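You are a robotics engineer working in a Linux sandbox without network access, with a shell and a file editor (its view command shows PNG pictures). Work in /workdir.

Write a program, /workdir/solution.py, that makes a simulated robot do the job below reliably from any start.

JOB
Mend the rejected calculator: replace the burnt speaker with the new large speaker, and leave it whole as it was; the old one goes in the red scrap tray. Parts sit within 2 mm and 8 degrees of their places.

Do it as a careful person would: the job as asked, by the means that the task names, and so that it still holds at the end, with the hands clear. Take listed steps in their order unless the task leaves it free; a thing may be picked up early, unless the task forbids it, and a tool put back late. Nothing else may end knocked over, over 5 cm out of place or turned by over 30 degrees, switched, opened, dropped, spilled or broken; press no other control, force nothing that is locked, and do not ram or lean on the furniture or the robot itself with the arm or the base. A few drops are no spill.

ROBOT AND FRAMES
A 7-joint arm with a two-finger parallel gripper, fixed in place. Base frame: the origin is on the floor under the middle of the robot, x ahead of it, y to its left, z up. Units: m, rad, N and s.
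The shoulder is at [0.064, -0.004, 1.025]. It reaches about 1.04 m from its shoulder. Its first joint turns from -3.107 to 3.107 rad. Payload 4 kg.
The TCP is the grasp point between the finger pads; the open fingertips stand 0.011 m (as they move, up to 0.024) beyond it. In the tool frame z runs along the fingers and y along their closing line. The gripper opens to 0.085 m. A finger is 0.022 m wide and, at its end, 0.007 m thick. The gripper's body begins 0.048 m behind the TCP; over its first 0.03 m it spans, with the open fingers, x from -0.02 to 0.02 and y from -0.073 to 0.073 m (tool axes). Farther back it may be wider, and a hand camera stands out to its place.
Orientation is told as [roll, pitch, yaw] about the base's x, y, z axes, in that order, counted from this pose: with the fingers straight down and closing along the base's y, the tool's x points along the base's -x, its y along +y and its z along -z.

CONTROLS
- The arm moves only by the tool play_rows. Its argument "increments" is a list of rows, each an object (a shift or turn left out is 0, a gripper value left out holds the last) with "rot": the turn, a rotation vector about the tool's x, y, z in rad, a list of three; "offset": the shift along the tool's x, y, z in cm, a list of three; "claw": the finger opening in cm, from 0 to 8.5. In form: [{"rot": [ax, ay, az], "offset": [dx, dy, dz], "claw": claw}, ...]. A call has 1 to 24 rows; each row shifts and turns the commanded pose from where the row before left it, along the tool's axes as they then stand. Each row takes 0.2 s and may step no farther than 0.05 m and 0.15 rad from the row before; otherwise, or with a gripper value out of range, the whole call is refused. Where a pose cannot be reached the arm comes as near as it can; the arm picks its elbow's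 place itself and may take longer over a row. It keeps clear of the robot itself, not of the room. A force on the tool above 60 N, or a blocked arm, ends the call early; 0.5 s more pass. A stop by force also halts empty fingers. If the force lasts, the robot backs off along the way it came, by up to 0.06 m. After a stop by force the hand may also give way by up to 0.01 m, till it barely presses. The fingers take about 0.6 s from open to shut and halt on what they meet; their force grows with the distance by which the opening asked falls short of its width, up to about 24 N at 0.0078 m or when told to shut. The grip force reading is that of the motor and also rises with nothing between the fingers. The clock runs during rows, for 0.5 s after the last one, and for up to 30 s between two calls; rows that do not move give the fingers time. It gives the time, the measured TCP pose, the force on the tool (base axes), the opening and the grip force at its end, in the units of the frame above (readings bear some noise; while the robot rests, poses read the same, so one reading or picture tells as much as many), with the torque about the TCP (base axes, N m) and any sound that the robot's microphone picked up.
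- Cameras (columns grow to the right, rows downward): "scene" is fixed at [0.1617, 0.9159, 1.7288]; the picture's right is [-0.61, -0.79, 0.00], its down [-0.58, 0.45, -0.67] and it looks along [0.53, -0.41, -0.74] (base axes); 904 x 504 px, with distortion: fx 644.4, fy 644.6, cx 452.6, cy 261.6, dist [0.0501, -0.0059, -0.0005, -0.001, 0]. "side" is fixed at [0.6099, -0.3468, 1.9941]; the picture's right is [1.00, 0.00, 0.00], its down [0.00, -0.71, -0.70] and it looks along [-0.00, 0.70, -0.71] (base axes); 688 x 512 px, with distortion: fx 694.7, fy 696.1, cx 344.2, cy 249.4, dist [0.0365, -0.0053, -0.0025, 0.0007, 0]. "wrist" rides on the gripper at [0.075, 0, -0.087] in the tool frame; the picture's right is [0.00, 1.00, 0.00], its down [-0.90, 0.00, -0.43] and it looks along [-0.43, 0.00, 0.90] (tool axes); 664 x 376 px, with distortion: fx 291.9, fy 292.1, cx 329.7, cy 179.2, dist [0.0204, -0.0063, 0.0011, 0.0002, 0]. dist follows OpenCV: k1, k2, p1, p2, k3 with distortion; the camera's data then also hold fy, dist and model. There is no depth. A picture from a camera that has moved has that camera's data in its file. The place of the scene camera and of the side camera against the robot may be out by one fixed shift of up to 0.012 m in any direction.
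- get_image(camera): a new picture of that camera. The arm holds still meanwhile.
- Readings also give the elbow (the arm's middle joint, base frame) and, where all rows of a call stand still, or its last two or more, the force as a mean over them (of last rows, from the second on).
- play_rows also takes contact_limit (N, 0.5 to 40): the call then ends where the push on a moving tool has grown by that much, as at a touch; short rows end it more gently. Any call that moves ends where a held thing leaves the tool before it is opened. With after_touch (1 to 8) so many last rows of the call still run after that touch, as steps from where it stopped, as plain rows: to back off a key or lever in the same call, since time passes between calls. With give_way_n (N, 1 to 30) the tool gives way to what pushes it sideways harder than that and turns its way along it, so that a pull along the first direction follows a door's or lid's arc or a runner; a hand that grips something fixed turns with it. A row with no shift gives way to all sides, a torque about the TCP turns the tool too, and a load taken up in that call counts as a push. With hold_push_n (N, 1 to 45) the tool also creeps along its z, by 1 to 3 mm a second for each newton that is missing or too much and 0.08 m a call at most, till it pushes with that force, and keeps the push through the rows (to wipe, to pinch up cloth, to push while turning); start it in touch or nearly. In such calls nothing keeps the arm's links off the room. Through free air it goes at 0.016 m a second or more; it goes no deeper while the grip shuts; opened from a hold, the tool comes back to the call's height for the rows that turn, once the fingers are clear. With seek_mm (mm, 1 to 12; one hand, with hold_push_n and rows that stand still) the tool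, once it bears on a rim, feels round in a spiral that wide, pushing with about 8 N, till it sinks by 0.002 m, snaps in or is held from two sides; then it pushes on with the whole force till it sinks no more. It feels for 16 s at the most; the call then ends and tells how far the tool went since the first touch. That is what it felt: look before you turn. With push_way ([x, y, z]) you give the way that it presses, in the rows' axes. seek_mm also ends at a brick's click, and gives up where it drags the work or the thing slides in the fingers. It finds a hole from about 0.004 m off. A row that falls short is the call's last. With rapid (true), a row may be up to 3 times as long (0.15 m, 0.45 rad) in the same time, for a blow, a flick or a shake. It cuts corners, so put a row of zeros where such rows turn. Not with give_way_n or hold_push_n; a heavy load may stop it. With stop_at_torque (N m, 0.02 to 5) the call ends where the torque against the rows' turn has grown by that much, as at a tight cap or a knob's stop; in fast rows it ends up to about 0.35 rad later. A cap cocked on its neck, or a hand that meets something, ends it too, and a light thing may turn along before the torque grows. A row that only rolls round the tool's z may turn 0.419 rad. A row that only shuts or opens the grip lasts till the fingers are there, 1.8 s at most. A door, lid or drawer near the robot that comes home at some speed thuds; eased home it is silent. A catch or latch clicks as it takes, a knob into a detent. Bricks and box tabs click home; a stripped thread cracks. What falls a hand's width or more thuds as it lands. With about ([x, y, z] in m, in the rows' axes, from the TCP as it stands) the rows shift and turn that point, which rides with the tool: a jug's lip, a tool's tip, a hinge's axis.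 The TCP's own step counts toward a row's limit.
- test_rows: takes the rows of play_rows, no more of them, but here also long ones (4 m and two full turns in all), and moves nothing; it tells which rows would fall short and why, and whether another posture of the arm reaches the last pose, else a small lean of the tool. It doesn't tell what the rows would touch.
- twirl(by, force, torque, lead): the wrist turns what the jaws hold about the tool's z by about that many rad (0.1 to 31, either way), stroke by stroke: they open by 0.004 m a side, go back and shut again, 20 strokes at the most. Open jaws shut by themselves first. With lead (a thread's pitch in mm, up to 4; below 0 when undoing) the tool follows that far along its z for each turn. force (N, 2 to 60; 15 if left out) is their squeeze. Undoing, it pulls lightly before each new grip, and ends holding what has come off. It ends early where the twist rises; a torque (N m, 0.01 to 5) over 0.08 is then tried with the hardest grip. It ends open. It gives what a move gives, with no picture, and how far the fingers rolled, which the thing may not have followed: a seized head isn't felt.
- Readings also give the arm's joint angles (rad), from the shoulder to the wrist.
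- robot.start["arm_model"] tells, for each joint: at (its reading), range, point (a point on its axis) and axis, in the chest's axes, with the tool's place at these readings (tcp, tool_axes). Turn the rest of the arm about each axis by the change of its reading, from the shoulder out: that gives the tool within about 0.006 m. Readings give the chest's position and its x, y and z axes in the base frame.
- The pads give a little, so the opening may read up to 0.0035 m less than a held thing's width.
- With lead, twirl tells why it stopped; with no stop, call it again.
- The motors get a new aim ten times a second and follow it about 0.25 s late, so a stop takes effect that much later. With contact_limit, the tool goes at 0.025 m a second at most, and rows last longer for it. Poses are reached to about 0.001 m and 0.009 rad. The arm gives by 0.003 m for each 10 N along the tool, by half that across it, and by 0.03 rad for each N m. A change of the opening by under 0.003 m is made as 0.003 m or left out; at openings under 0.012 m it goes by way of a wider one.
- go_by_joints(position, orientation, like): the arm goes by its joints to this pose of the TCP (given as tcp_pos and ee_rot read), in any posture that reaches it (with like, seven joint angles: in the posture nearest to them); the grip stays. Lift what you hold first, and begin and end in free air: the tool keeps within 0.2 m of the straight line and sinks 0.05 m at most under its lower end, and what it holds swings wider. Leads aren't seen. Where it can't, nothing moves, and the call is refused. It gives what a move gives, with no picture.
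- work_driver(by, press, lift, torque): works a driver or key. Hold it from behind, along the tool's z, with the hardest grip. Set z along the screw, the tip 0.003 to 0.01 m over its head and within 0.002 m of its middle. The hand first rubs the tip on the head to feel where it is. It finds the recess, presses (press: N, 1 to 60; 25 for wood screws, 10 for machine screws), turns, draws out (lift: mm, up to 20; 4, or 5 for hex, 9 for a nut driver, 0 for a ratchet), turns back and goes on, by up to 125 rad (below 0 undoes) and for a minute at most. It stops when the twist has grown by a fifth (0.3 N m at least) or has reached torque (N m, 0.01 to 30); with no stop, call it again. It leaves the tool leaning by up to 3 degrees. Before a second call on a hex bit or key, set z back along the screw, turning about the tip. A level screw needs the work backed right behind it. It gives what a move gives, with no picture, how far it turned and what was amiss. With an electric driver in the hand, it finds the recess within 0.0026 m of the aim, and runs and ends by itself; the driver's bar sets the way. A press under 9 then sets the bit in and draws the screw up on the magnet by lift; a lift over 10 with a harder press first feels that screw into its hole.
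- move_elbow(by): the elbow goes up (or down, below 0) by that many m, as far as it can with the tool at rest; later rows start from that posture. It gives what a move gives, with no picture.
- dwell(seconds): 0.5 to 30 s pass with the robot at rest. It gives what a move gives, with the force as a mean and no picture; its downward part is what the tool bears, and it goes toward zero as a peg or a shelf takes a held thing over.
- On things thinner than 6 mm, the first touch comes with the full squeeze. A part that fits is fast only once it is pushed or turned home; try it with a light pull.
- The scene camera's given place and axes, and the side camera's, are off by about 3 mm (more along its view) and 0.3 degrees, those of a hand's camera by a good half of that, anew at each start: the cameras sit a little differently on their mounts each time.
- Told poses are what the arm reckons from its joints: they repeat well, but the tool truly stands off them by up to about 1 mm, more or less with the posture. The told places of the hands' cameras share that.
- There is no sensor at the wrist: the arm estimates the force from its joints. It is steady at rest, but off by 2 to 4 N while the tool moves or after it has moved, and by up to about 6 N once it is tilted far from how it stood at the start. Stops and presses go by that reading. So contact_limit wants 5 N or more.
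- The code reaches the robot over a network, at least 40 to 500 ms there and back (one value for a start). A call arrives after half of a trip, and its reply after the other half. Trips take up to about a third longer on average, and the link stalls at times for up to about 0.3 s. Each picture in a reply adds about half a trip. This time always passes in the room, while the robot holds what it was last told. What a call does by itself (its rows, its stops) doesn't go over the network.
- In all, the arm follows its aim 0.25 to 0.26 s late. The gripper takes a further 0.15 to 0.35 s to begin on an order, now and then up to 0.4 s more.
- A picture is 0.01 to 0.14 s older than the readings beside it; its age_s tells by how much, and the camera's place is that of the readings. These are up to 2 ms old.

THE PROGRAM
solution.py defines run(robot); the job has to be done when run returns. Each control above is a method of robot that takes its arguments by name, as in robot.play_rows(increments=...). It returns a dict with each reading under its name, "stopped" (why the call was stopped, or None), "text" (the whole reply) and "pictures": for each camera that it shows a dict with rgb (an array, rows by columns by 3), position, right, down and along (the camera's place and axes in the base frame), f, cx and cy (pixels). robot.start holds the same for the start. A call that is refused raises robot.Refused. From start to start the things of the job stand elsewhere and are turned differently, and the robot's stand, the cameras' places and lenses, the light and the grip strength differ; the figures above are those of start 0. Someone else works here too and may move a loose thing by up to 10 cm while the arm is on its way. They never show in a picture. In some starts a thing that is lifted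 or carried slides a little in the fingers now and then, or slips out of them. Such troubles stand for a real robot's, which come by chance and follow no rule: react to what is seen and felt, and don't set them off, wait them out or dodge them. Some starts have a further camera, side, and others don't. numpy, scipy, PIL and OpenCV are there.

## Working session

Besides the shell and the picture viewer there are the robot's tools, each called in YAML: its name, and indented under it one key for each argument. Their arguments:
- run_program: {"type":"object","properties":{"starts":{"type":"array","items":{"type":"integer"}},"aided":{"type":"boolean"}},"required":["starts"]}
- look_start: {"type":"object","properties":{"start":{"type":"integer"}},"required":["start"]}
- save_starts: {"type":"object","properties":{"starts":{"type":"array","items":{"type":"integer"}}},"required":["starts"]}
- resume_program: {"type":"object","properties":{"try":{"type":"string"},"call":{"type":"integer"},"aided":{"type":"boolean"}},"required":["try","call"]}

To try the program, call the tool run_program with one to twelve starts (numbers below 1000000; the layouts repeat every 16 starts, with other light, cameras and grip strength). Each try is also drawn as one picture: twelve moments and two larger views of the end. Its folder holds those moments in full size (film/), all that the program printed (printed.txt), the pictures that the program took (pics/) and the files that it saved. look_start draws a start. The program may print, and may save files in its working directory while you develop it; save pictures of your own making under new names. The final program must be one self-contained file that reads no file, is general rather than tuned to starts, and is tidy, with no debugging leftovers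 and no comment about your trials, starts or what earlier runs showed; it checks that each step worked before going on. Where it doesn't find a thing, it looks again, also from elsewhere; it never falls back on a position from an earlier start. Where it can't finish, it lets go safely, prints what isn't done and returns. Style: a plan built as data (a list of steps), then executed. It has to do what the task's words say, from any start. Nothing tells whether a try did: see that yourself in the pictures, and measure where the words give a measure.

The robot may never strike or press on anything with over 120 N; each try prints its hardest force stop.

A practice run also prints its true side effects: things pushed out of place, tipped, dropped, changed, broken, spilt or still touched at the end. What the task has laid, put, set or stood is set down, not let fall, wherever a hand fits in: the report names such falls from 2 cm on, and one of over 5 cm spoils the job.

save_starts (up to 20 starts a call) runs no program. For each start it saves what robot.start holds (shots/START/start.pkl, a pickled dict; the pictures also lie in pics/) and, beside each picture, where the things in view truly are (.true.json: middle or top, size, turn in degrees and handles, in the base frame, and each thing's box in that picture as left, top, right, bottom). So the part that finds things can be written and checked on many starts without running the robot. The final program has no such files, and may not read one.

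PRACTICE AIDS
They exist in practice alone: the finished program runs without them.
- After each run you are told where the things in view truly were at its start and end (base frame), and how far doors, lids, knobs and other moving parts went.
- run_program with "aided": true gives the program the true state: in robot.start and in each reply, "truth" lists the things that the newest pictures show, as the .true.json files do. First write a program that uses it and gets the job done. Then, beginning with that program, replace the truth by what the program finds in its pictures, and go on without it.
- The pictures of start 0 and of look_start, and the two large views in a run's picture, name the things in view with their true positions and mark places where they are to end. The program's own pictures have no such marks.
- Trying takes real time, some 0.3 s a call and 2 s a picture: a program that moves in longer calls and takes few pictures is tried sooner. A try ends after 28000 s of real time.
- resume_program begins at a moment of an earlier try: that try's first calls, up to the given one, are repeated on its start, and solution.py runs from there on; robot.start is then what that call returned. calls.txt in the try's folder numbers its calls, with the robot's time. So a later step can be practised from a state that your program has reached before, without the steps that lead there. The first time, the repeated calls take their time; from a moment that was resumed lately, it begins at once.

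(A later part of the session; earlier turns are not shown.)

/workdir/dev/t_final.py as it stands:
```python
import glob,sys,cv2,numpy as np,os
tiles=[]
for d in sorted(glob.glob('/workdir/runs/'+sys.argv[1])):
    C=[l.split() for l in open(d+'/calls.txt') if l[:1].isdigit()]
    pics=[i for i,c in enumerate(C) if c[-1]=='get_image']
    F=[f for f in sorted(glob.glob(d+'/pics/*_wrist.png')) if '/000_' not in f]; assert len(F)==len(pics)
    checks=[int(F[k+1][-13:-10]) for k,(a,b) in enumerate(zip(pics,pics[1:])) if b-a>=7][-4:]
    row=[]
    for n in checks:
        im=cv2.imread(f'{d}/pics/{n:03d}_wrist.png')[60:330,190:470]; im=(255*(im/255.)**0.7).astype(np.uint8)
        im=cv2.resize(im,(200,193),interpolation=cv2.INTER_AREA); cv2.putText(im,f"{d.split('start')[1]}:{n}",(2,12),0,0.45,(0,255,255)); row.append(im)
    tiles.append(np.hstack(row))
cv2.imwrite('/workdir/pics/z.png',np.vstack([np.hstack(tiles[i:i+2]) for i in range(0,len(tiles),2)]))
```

View /workdir/pics/z.png

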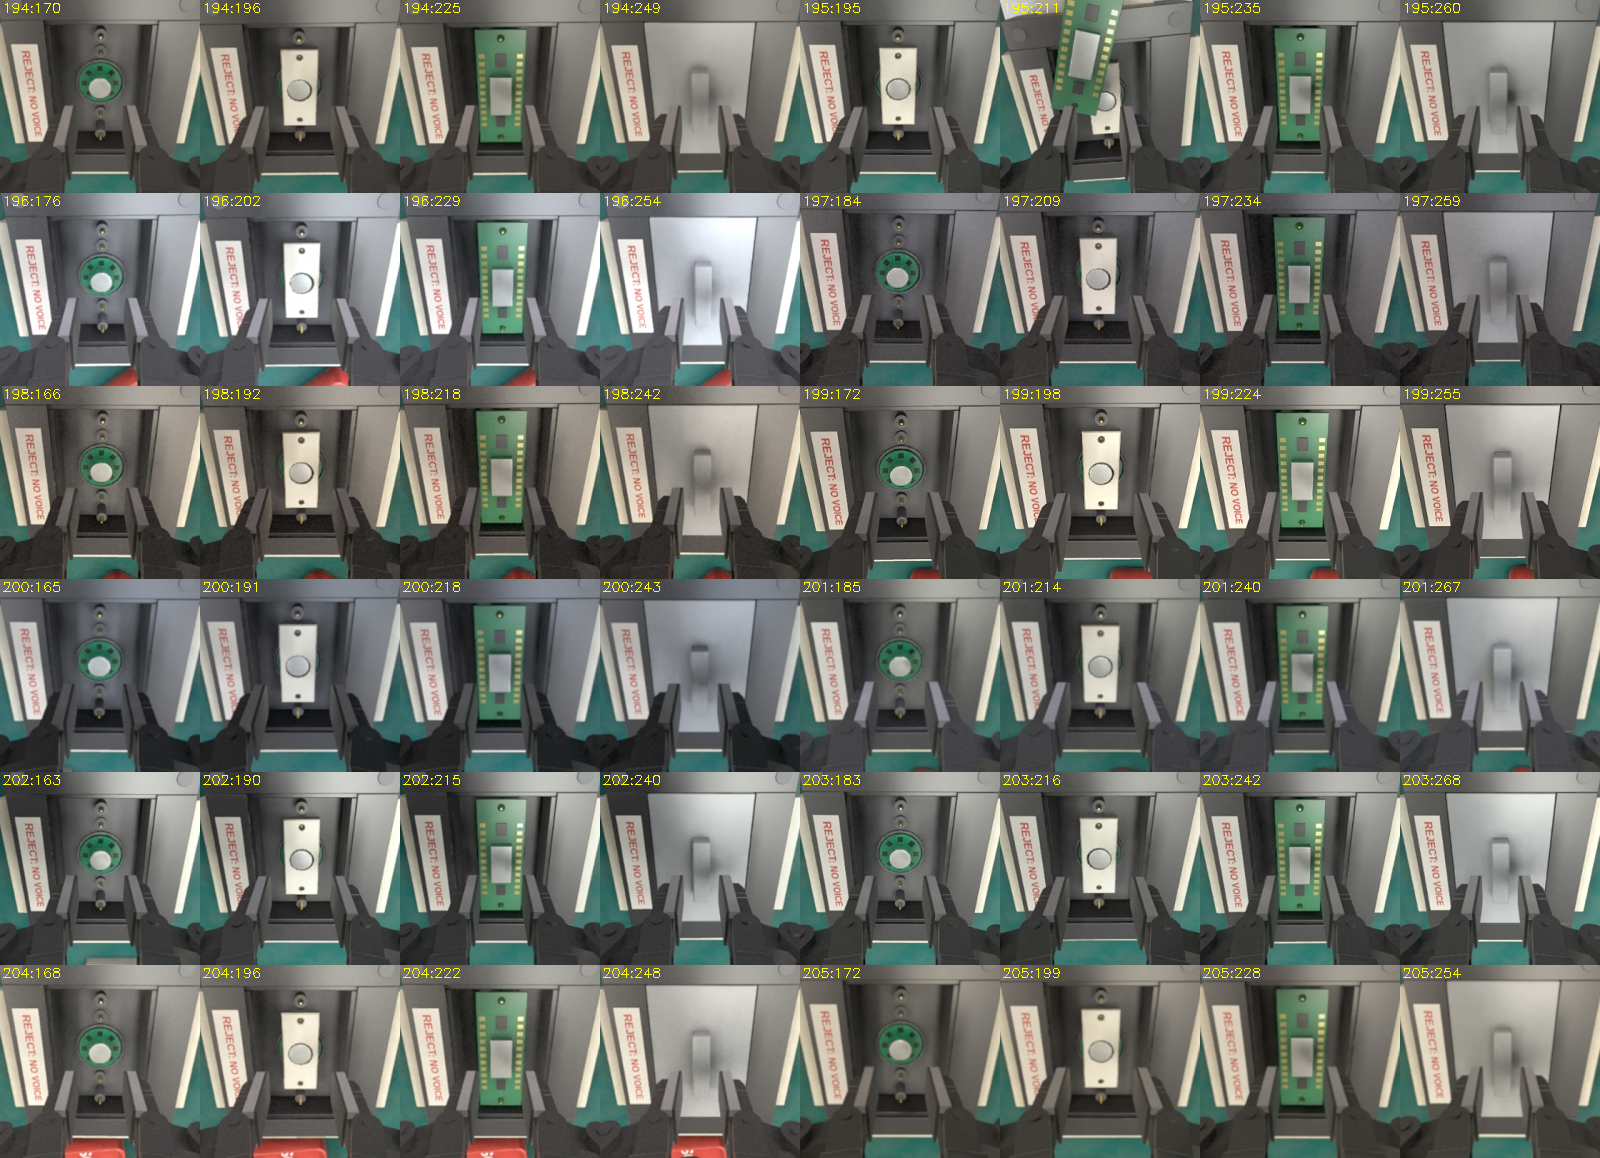

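run_program:
  starts: [206,207,208,209,222,223,224,225,226,227,228,229]

```text
start 206: the program ran to its end; ended at 249 s after 216 calls; force stops 0; side effects: none; picture: runs/048_start206/film.png
truly, at the start (base frame, m): large speaker middle [0.497, 0.344, 0.767], turned 161.0 degrees; service hatch middle [0.499, 0.484, 0.804], turned -45.0 degrees; red scrap tray top [0.623, 0.314, 0.764], turned -79.0 degrees
truly, at the end (base frame, m): large speaker middle [0.498, 0.483, 0.777], turned -135.0 degrees; service hatch middle [0.499, 0.484, 0.804], turned -45.0 degrees; burnt speaker middle [0.623, 0.314, 0.771], turned -34.0 degrees; red scrap tray top [0.623, 0.314, 0.764], turned -79.0 degrees; rejected calculator middle [0.499, 0.484, 0.783], turned -45.0 degrees; scrap tray middle [0.623, 0.314, 0.772], turned -79.0 degrees; marker pen middle [0.679, 0.608, 0.769], turned -39.0 degrees; hand brush middle [0.736, 0.452, 0.799], turned -42.0 degrees; cross screwdriver middle [0.728, 0.658, 0.775], turned -49.0 degrees; pliers middle [0.781, 0.708, 0.768], turned -37.0 degrees; desk fan vanes middle [0.537, 0.877, 1.025], turned to 0.0 degrees (shut 0.0, open 180.0); desk fan speed dial middle [0.508, 0.873, 0.807], turned to 0.0 degrees (shut 0.0, open 120.0); desk fan middle [0.578, 0.885, 0.959], turned -80.0 degrees
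truly, parts that move: desk fan vanes turns from 0 (shut) to 180 (open) degrees: 0 at the start, 0 to 0 on the way, 0 at the end; desk fan speed dial turns from 0 (shut) to 120 (open) degrees: 0 at the start, 0 to 0 on the way, 0 at the end; top drawer unit drawer slides from 0 (shut) to 455 (open) mm: 0 at the start, 0 to 0 on the way, 0 at the end
The calculator has its new speaker and is whole again; the burnt one is in the scrap tray.

start 207: the program ran to its end; ended at 275 s after 213 calls; force stops 0; side effects: none; picture: runs/048_start207/film.png
truly, at the start (base frame, m): large speaker middle [0.383, 0.451, 0.767], turned 50.0 degrees; service hatch middle [0.463, 0.52, 0.804], turned -45.0 degrees; red scrap tray top [0.537, 0.359, 0.764], turned -45.0 degrees
truly, at the end (base frame, m): large speaker middle [0.462, 0.52, 0.777], turned 136.0 degrees; service hatch middle [0.463, 0.52, 0.804], turned -45.0 degrees; burnt speaker middle [0.535, 0.359, 0.771], turned -45.0 degrees; red scrap tray top [0.537, 0.359, 0.764], turned -45.0 degrees; rejected calculator middle [0.463, 0.52, 0.783], turned -45.0 degrees; scrap tray middle [0.537, 0.359, 0.772], turned -45.0 degrees; marker pen middle [0.643, 0.644, 0.769], turned -39.0 degrees; hand brush middle [0.7, 0.488, 0.799], turned -42.0 degrees; cross screwdriver middle [0.693, 0.693, 0.775], turned -49.0 degrees; pliers middle [0.745, 0.743, 0.768], turned -37.0 degrees; desk fan vanes middle [0.501, 0.913, 1.025], turned to 0.0 degrees (shut 0.0, open 180.0); desk fan speed dial middle [0.473, 0.908, 0.807], turned to 0.0 degrees (shut 0.0, open 120.0); desk fan middle [0.542, 0.92, 0.959], turned -80.0 degrees
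truly, parts that move: desk fan vanes turns from 0 (shut) to 180 (open) degrees: 0 at the start, 0 to 0 on the way, 0 at the end; desk fan speed dial turns from 0 (shut) to 120 (open) degrees: 0 at the start, 0 to 0 on the way, 0 at the end
The calculator has its new speaker and is whole again; the burnt one is in the scrap tray.

start 208: the program ran to its end; ended at 259 s after 218 calls; force stops 0; side effects: none; picture: runs/048_start208/film.png
truly, at the start (base frame, m): large speaker middle [0.501, 0.382, 0.767], turned -126.0 degrees; service hatch middle [0.463, 0.52, 0.804], turned -45.0 degrees; red scrap tray top [0.643, 0.385, 0.764], turned -67.0 degrees; scrap tray middle [0.643, 0.385, 0.772], turned -67.0 degrees; rejected calculator middle [0.463, 0.52, 0.783], turned -45.0 degrees
truly, at the end (base frame, m): large speaker middle [0.463, 0.521, 0.777], turned -45.0 degrees; service hatch middle [0.463, 0.52, 0.804], turned -45.0 degrees; burnt speaker middle [0.643, 0.385, 0.771], turned -67.0 degrees; red scrap tray top [0.643, 0.385, 0.764], turned -67.0 degrees; rejected calculator middle [0.463, 0.52, 0.783], turned -45.0 degrees; marker pen middle [0.643, 0.644, 0.769], turned -39.0 degrees; scrap tray middle [0.643, 0.385, 0.772], turned -67.0 degrees; hand brush middle [0.7, 0.488, 0.799], turned -42.0 degrees; cross screwdriver middle [0.693, 0.693, 0.775], turned -49.0 degrees; pliers middle [0.745, 0.743, 0.768], turned -37.0 degrees; desk fan vanes middle [0.501, 0.913, 1.025], turned to 0.0 degrees (shut 0.0, open 180.0); desk fan speed dial middle [0.473, 0.908, 0.807], turned to 0.0 degrees (shut 0.0, open 120.0); desk fan middle [0.542, 0.92, 0.959], turned -80.0 degrees
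truly, parts that move: desk fan vanes turns from 0 (shut) to 180 (open) degrees: 0 at the start, 0 to 0 on the way, 0 at the end; desk fan speed dial turns from 0 (shut) to 120 (open) degrees: 0 at the start, 0 to 0 on the way, 0 at the end
The calculator has its new speaker and is whole again; the burnt one is in the scrap tray.

start 209: the program ran to its end; ended at 258 s after 227 calls; force stops 0; side effects: none; picture: runs/048_start209/film.png
truly, at the start (base frame, m): large speaker middle [0.623, 0.212, 0.767], turned -28.0 degrees; service hatch middle [0.534, 0.379, 0.804], turned -45.0 degrees; red scrap tray top [0.718, 0.144, 0.764], turned -72.0 degrees
truly, at the end (base frame, m): large speaker middle [0.534, 0.379, 0.777], turned -44.0 degrees; service hatch middle [0.534, 0.378, 0.804], turned -45.0 degrees; burnt speaker middle [0.716, 0.142, 0.771], turned -27.0 degrees; red scrap tray top [0.718, 0.144, 0.764], turned -72.0 degrees; rejected calculator middle [0.534, 0.378, 0.783], turned -45.0 degrees; marker pen middle [0.714, 0.502, 0.769], turned -39.0 degrees; hand brush middle [0.771, 0.347, 0.799], turned -42.0 degrees; cross screwdriver middle [0.763, 0.552, 0.775], turned -49.0 degrees; scrap tray middle [0.718, 0.144, 0.772], turned -72.0 degrees; pliers middle [0.816, 0.602, 0.768], turned -37.0 degrees; desk fan vanes middle [0.572, 0.772, 1.025], turned to 0.0 degrees (shut 0.0, open 180.0); desk fan speed dial middle [0.544, 0.767, 0.807], turned to 0.0 degrees (shut 0.0, open 120.0); desk fan middle [0.613, 0.779, 0.959], turned -80.0 degrees
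truly, parts that move: desk fan vanes turns from 0 (shut) to 180 (open) degrees: 0 at the start, 0 to 0 on the way, 0 at the end; desk fan speed dial turns from 0 (shut) to 120 (open) degrees: 0 at the start, 0 to 0 on the way, 0 at the end; top drawer unit drawer slides from 0 (shut) to 455 (open) mm: 0 at the start, 0 to 0 on the way, 0 at the end
put the hatch back: the hatch slipped out of the fingers
put the hatch back: the hatch is not where it was
The calculator has its new speaker and is whole again; the burnt one is in the scrap tray.

start 222: the program ran to its end; ended at 254 s after 211 calls; force stops 0; side effects: none; picture: runs/048_start222/film.png
truly, at the start (base frame, m): large speaker middle [0.497, 0.345, 0.767], turned 161.0 degrees; service hatch middle [0.498, 0.485, 0.804], turned -45.0 degrees; red scrap tray top [0.623, 0.314, 0.764], turned -79.0 degrees; scrap tray middle [0.623, 0.314, 0.772], turned -79.0 degrees
truly, at the end (base frame, m): large speaker middle [0.498, 0.485, 0.777], turned -134.0 degrees; service hatch middle [0.498, 0.485, 0.804], turned -45.0 degrees; burnt speaker middle [0.62, 0.311, 0.771], turned -33.0 degrees; red scrap tray top [0.623, 0.314, 0.764], turned -79.0 degrees; rejected calculator middle [0.498, 0.485, 0.783], turned -45.0 degrees; scrap tray middle [0.623, 0.314, 0.772], turned -79.0 degrees; marker pen middle [0.679, 0.608, 0.769], turned -39.0 degrees; hand brush middle [0.735, 0.453, 0.799], turned -42.0 degrees; cross screwdriver middle [0.728, 0.658, 0.775], turned -49.0 degrees; pliers middle [0.781, 0.708, 0.768], turned -37.0 degrees; desk fan vanes middle [0.536, 0.878, 1.025], turned to 0.0 degrees (shut 0.0, open 180.0); desk fan speed dial middle [0.508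, 0.873, 0.807], turned to 0.0 degrees (shut 0.0, open 120.0); desk fan middle [0.577, 0.885, 0.959], turned -80.0 degrees
truly, parts that move: desk fan vanes turns from 0 (shut) to 180 (open) degrees: 0 at the start, 0 to 0 on the way, 0 at the end; desk fan speed dial turns from 0 (shut) to 120 (open) degrees: 0 at the start, 0 to 0 on the way, 0 at the end; top drawer unit drawer slides from 0 (shut) to 455 (open) mm: 0 at the start, 0 to 0 on the way, 0 at the end
put the voice board back: the voice board is not where it was
The calculator has its new speaker and is whole again; the burnt one is in the scrap tray.

start 223: the program ran to its end; ended at 268 s after 223 calls; force stops 0; side effects: none; picture: runs/048_start223/film.png
truly, at the start (base frame, m): large speaker middle [0.383, 0.45, 0.767], turned 50.0 degrees; service hatch middle [0.463, 0.52, 0.804], turned -45.0 degrees; red scrap tray top [0.537, 0.359, 0.764], turned -45.0 degrees; scrap tray middle [0.537, 0.359, 0.772], turned -45.0 degrees; rejected calculator middle [0.463, 0.52, 0.783], turned -45.0 degrees
truly, at the end (base frame, m): large speaker middle [0.463, 0.52, 0.777], turned 135.0 degrees; service hatch middle [0.463, 0.52, 0.804], turned -45.0 degrees; burnt speaker middle [0.536, 0.358, 0.771], turned -45.0 degrees; red scrap tray top [0.537, 0.359, 0.764], turned -45.0 degrees; rejected calculator middle [0.463, 0.52, 0.783], turned -45.0 degrees; scrap tray middle [0.537, 0.359, 0.772], turned -45.0 degrees; marker pen middle [0.643, 0.643, 0.769], turned -39.0 degrees; hand brush middle [0.7, 0.488, 0.799], turned -42.0 degrees; cross screwdriver middle [0.693, 0.693, 0.775], turned -49.0 degrees; pliers middle [0.746, 0.743, 0.768], turned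 -37.0 degrees; desk fan vanes middle [0.501, 0.913, 1.025], turned to 0.0 degrees (shut 0.0, open 180.0); desk fan speed dial middle [0.473, 0.908, 0.807], turned to 0.0 degrees (shut 0.0, open 120.0); desk fan middle [0.542, 0.92, 0.959], turned -80.0 degrees
truly, parts that move: desk fan vanes turns from 0 (shut) to 180 (open) degrees: 0 at the start, 0 to 0 on the way, 0 at the end; desk fan speed dial turns from 0 (shut) to 120 (open) degrees: 0 at the start, 0 to 0 on the way, 0 at the end; top drawer unit drawer slides from 0 (shut) to 455 (open) mm: 0 at the start, 0 to 0 on the way, 0 at the end
The calculator has its new speaker and is whole again; the burnt one is in the scrap tray.

start 224: the program ran to its end; ended at 263 s after 219 calls; force stops 0; side effects: none; picture: runs/048_start224/film.png
truly, at the start (base frame, m): large speaker middle [0.501, 0.382, 0.767], turned -126.0 degrees; service hatch middle [0.463, 0.52, 0.804], turned -45.0 degrees; red scrap tray top [0.643, 0.385, 0.764], turned -67.0 degrees; scrap tray middle [0.643, 0.385, 0.772], turned -67.0 degrees; rejected calculator middle [0.463, 0.52, 0.783], turned -45.0 degrees; hand brush middle [0.7, 0.488, 0.799], turned -42.0 degrees
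truly, at the end (base frame, m): large speaker middle [0.462, 0.52, 0.777], turned -45.0 degrees; service hatch middle [0.463, 0.52, 0.804], turned -45.0 degrees; burnt speaker middle [0.643, 0.385, 0.771], turned -66.0 degrees; red scrap tray top [0.643, 0.385, 0.764], turned -67.0 degrees; rejected calculator middle [0.463, 0.52, 0.783], turned -45.0 degrees; marker pen middle [0.643, 0.644, 0.769], turned -39.0 degrees; scrap tray middle [0.643, 0.385, 0.772], turned -67.0 degrees; hand brush middle [0.7, 0.488, 0.799], turned -42.0 degrees; cross screwdriver middle [0.693, 0.693, 0.775], turned -49.0 degrees; pliers middle [0.745, 0.743, 0.768], turned -37.0 degrees; desk fan vanes middle [0.501, 0.913, 1.025], turned to 0.0 degrees (shut 0.0, open 180.0); desk fan speed dial middle [0.473, 0.908, 0.807], turned to 0.0 degrees (shut 0.0, open 120.0); desk fan middle [0.542, 0.92, 0.959], turned -80.0 degrees
truly, parts that move: desk fan vanes turns from 0 (shut) to 180 (open) degrees: 0 at the start, 0 to 0 on the way, 0 at the end; desk fan speed dial turns from 0 (shut) to 120 (open) degrees: 0 at the start, 0 to 0 on the way, 0 at the end; top drawer unit drawer slides from 0 (shut) to 455 (open) mm: 0 at the start, 0 to 0 on the way, 0 at the end
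The calculator has its new speaker and is whole again; the burnt one is in the scrap tray.

start 225: the program ran to its end; ended at 253 s after 215 calls; force stops 0; side effects: none; picture: runs/048_start225/film.png
truly, at the start (base frame, m): large speaker middle [0.623, 0.212, 0.767], turned -28.0 degrees; service hatch middle [0.534, 0.379, 0.804], turned -45.0 degrees; red scrap tray top [0.718, 0.144, 0.764], turned -72.0 degrees
truly, at the end (base frame, m): large speaker middle [0.534, 0.378, 0.777], turned -45.0 degrees; service hatch middle [0.534, 0.378, 0.804], turned -45.0 degrees; burnt speaker middle [0.717, 0.143, 0.771], turned -28.0 degrees; red scrap tray top [0.718, 0.144, 0.764], turned -72.0 degrees; rejected calculator middle [0.534, 0.378, 0.783], turned -45.0 degrees; marker pen middle [0.714, 0.502, 0.769], turned -39.0 degrees; hand brush middle [0.771, 0.347, 0.799], turned -42.0 degrees; cross screwdriver middle [0.763, 0.552, 0.775], turned -49.0 degrees; scrap tray middle [0.718, 0.144, 0.772], turned -72.0 degrees; pliers middle [0.816, 0.602, 0.768], turned -37.0 degrees; desk fan vanes middle [0.572, 0.772, 1.025], turned to 0.0 degrees (shut 0.0, open 180.0); desk fan speed dial middle [0.544, 0.767, 0.807], turned to 0.0 degrees (shut 0.0, open 120.0); desk fan middle [0.613, 0.779, 0.959], turned -80.0 degrees
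truly, parts that move: desk fan vanes turns from 0 (shut) to 180 (open) degrees: 0 at the start, 0 to 0 on the way, 0 at the end; desk fan speed dial turns from 0 (shut) to 120 (open) degrees: 0 at the start, 0 to 0 on the way, 0 at the end
put the voice board back: the voice board is not where it was
The calculator has its new speaker and is whole again; the burnt one is in the scrap tray.

start 226: the program ran to its end; ended at 308 s after 214 calls; force stops 0; side effects: none; picture: runs/048_start226/film.png
truly, at the start (base frame, m): large speaker middle [0.486, 0.338, 0.767], turned 91.0 degrees; service hatch middle [0.428, 0.485, 0.804], turned -45.0 degrees; red scrap tray top [0.597, 0.293, 0.764], turned -54.0 degrees; scrap tray middle [0.597, 0.293, 0.772], turned -54.0 degrees
truly, at the end (base frame, m): large speaker middle [0.427, 0.485, 0.777], turned 90.0 degrees; service hatch middle [0.428, 0.485, 0.804], turned -45.0 degrees; burnt speaker middle [0.596, 0.295, 0.771], turned -54.0 degrees; red scrap tray top [0.597, 0.293, 0.764], turned -54.0 degrees; rejected calculator middle [0.428, 0.485, 0.783], turned -45.0 degrees; marker pen middle [0.608, 0.608, 0.769], turned -39.0 degrees; hand brush middle [0.665, 0.453, 0.799], turned -42.0 degrees; scrap tray middle [0.597, 0.293, 0.772], turned -54.0 degrees; cross screwdriver middle [0.657, 0.658, 0.775], turned -49.0 degrees; pliers middle [0.71, 0.708, 0.768], turned -37.0 degrees; desk fan vanes middle [0.466, 0.878, 1.025], turned to 0.0 degrees (shut 0.0, open 180.0); desk fan speed dial middle [0.437, 0.873, 0.807], turned to 0.0 degrees (shut 0.0, open 120.0); desk fan middle [0.506, 0.885, 0.959], turned -80.0 degrees
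truly, parts that move: desk fan vanes turns from 0 (shut) to 180 (open) degrees: 0 at the start, 0 to 0 on the way, 0 at the end; desk fan speed dial turns from 0 (shut) to 120 (open) degrees: 0 at the start, 0 to 0 on the way, 0 at the end
The calculator has its new speaker and is whole again; the burnt one is in the scrap tray.

start 227: the program ran to its end; ended at 261 s after 213 calls; force stops 0; side effects: none; picture: runs/048_start227/film.png
truly, at the start (base frame, m): large speaker middle [0.562, 0.314, 0.767], turned 135.0 degrees; service hatch middle [0.498, 0.485, 0.804], turned -45.0 degrees; red scrap tray top [0.709, 0.288, 0.764], turned -33.0 degrees
truly, at the end (base frame, m): large speaker middle [0.498, 0.485, 0.777], turned -136.0 degrees; service hatch middle [0.498, 0.485, 0.804], turned -45.0 degrees; burnt speaker middle [0.707, 0.289, 0.771], turned -34.0 degrees; red scrap tray top [0.709, 0.288, 0.764], turned -33.0 degrees; rejected calculator middle [0.498, 0.485, 0.783], turned -45.0 degrees; marker pen middle [0.679, 0.608, 0.769], turned -39.0 degrees; hand brush middle [0.735, 0.453, 0.799], turned -42.0 degrees; cross screwdriver middle [0.728, 0.658, 0.775], turned -49.0 degrees; scrap tray middle [0.709, 0.288, 0.772], turned -33.0 degrees; pliers middle [0.781, 0.708, 0.768], turned -37.0 degrees; desk fan vanes middle [0.536, 0.878, 1.025], turned to 0.0 degrees (shut 0.0, open 180.0); desk fan speed dial middle [0.508, 0.873, 0.807], turned to 0.0 degrees (shut 0.0, open 120.0); desk fan middle [0.577, 0.885, 0.959], turned -80.0 degrees
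truly, parts that move: desk fan vanes turns from 0 (shut) to 180 (open) degrees: 0 at the start, 0 to 0 on the way, 0 at the end; desk fan speed dial turns from 0 (shut) to 120 (open) degrees: 0 at the start, 0 to 0 on the way, 0 at the end; top drawer unit drawer slides from 0 (shut) to 455 (open) mm: 0 at the start, 0 to 0 on the way, 0 at the end
The calculator has its new speaker and is whole again; the burnt one is in the scrap tray.

start 228: the program ran to its end; ended at 262 s after 208 calls; force stops 0; side effects: none; picture: runs/048_start228/film.png
truly, at the start (base frame, m): large speaker middle [0.539, 0.33, 0.767], turned 27.0 degrees; service hatch middle [0.463, 0.52, 0.804], turned -45.0 degrees; red scrap tray top [0.614, 0.412, 0.764], turned -90.0 degrees
truly, at the end (base frame, m): large speaker middle [0.462, 0.519, 0.777], turned 91.0 degrees; service hatch middle [0.463, 0.519, 0.804], turned -45.0 degrees; burnt speaker middle [0.613, 0.412, 0.771], turned -46.0 degrees; red scrap tray top [0.615, 0.412, 0.764], turned -91.0 degrees; rejected calculator middle [0.463, 0.519, 0.783], turned -45.0 degrees; scrap tray middle [0.615, 0.412, 0.772], turned -91.0 degrees; marker pen middle [0.643, 0.643, 0.769], turned -39.0 degrees; hand brush middle [0.7, 0.488, 0.799], turned -42.0 degrees; cross screwdriver middle [0.693, 0.693, 0.775], turned -49.0 degrees; pliers middle [0.746, 0.743, 0.768], turned -37.0 degrees; desk fan vanes middle [0.501, 0.913, 1.025], turned to 0.0 degrees (shut 0.0, open 180.0); desk fan speed dial middle [0.473, 0.908, 0.807], turned to 0.0 degrees (shut 0.0, open 120.0); desk fan middle [0.542, 0.92, 0.959], turned -80.0 degrees
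truly, parts that move: desk fan vanes turns from 0 (shut) to 180 (open) degrees: 0 at the start, 0 to 0 on the way, 0 at the end; desk fan speed dial turns from 0 (shut) to 120 (open) degrees: 0 at the start, 0 to 0 on the way, 0 at the end; top drawer unit drawer slides from 0 (shut) to 455 (open) mm: 0 at the start, 0 to 0 on the way, 0 at the end
The calculator has its new speaker and is whole again; the burnt one is in the scrap tray.

start 229: the program ran to its end; ended at 254 s after 209 calls; force stops 0; side effects: none; picture: runs/048_start229/film.png
truly, at the start (base frame, m): large speaker middle [0.434, 0.294, 0.767], turned 1.0 degrees; service hatch middle [0.392, 0.449, 0.804], turned -45.0 degrees; red scrap tray top [0.567, 0.235, 0.764], turned -27.0 degrees; rejected calculator middle [0.392, 0.449, 0.783], turned -45.0 degrees
truly, at the end (base frame, m): large speaker middle [0.394, 0.45, 0.777], turned 90.0 degrees; service hatch middle [0.393, 0.449, 0.804], turned -45.0 degrees; burnt speaker middle [0.566, 0.235, 0.771], turned -27.0 degrees; red scrap tray top [0.567, 0.235, 0.764], turned -27.0 degrees; rejected calculator middle [0.393, 0.449, 0.783], turned -45.0 degrees; marker pen middle [0.573, 0.573, 0.769], turned -39.0 degrees; hand brush middle [0.63, 0.417, 0.799], turned -42.0 degrees; scrap tray middle [0.567, 0.235, 0.772], turned -27.0 degrees; cross screwdriver middle [0.622, 0.622, 0.775], turned -49.0 degrees; pliers middle [0.675, 0.672, 0.768], turned -37.0 degrees; desk fan vanes middle [0.431, 0.842, 1.025], turned to 0.0 degrees (shut 0.0, open 180.0); desk fan speed dial middle [0.402, 0.837, 0.807], turned to 0.0 degrees (shut 0.0, open 120.0); desk fan middle [0.471, 0.849, 0.959], turned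 -80.0 degrees
truly, parts that move: desk fan vanes turns from 0 (shut) to 180 (open) degrees: 0 at the start, 0 to 0 on the way, 0 at the end; desk fan speed dial turns from 0 (shut) to 120 (open) degrees: 0 at the start, 0 to 0 on the way, 0 at the end
The calculator has its new speaker and is whole again; the burnt one is in the scrap tray.
```

```bash
cd /workdir; python3 dev/t_final.py '048*' && echo written; md5sum solution.py runs/048_start229/solution.py runs/047_start194/solution.py; grep -l slipped runs/04[78]_*/printed.txt | wc -l
```

```text
written
0f2306f844d53410d9ad0d346dd9d574  solution.py
0f2306f844d53410d9ad0d346dd9d574  runs/048_start229/solution.py
0f2306f844d53410d9ad0d346dd9d574  runs/047_start194/solution.py
5
```

View /workdir/pics/z.png

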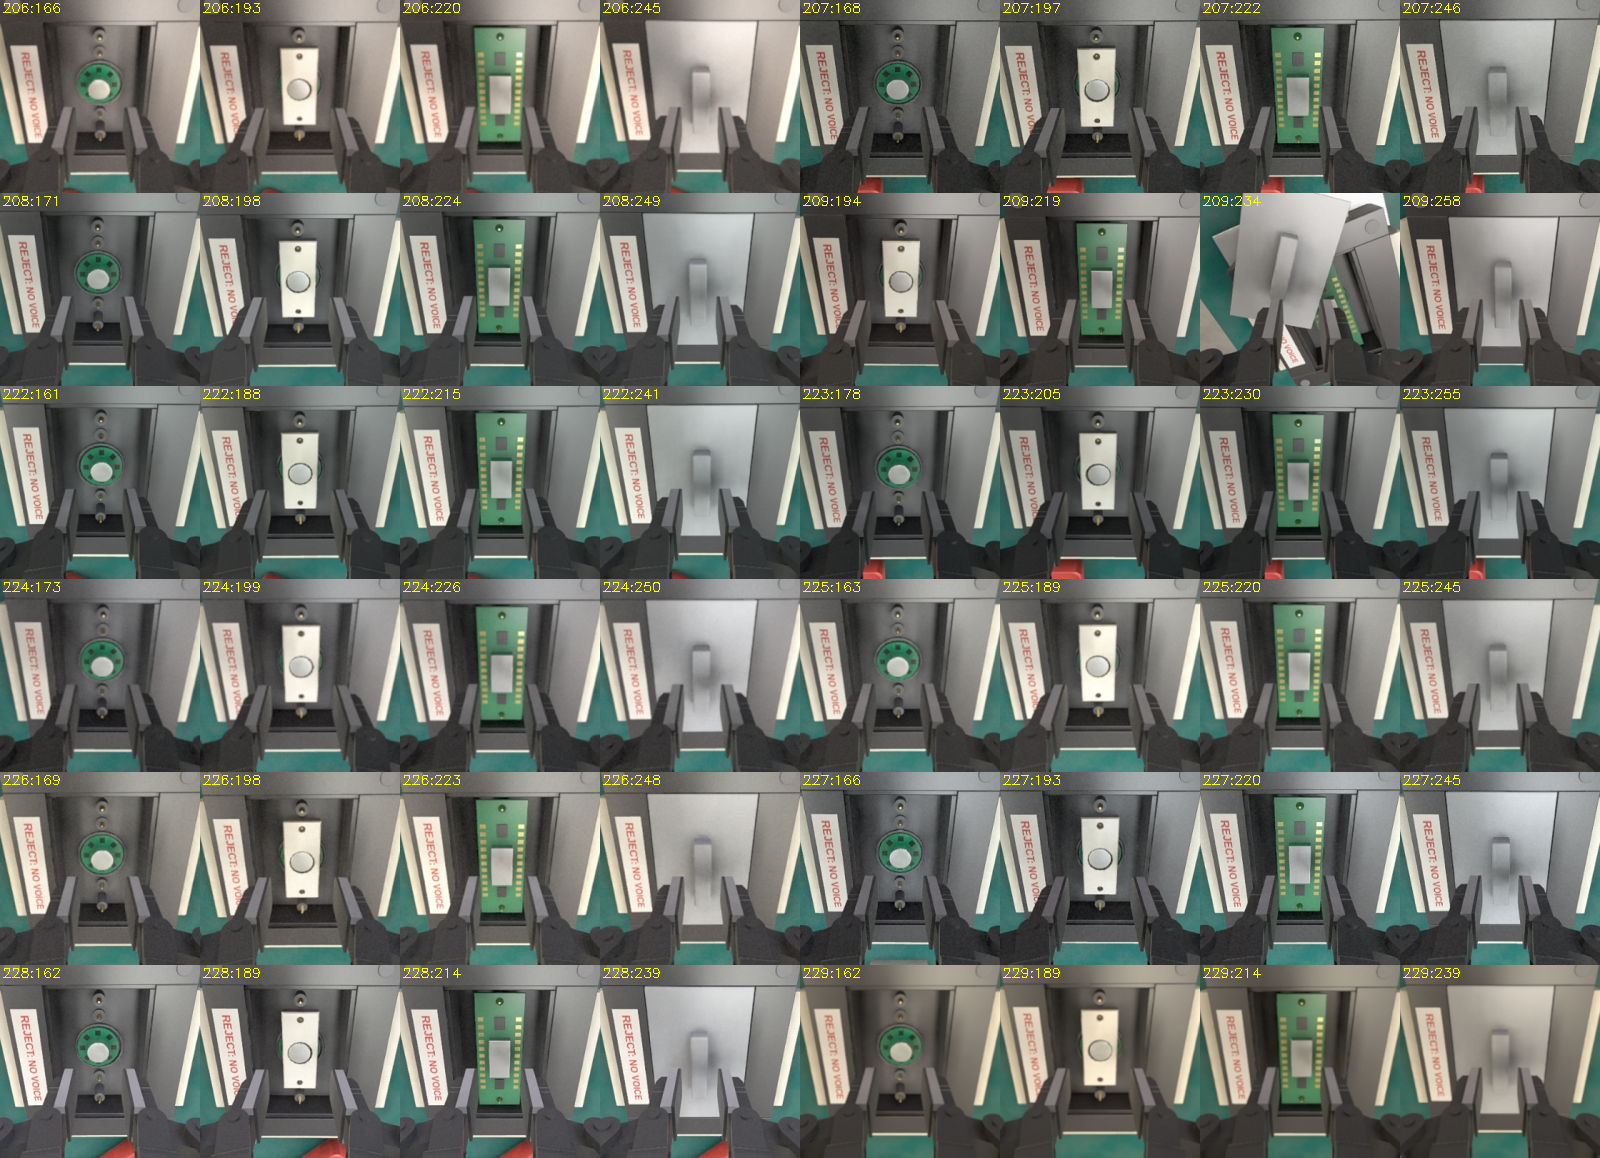

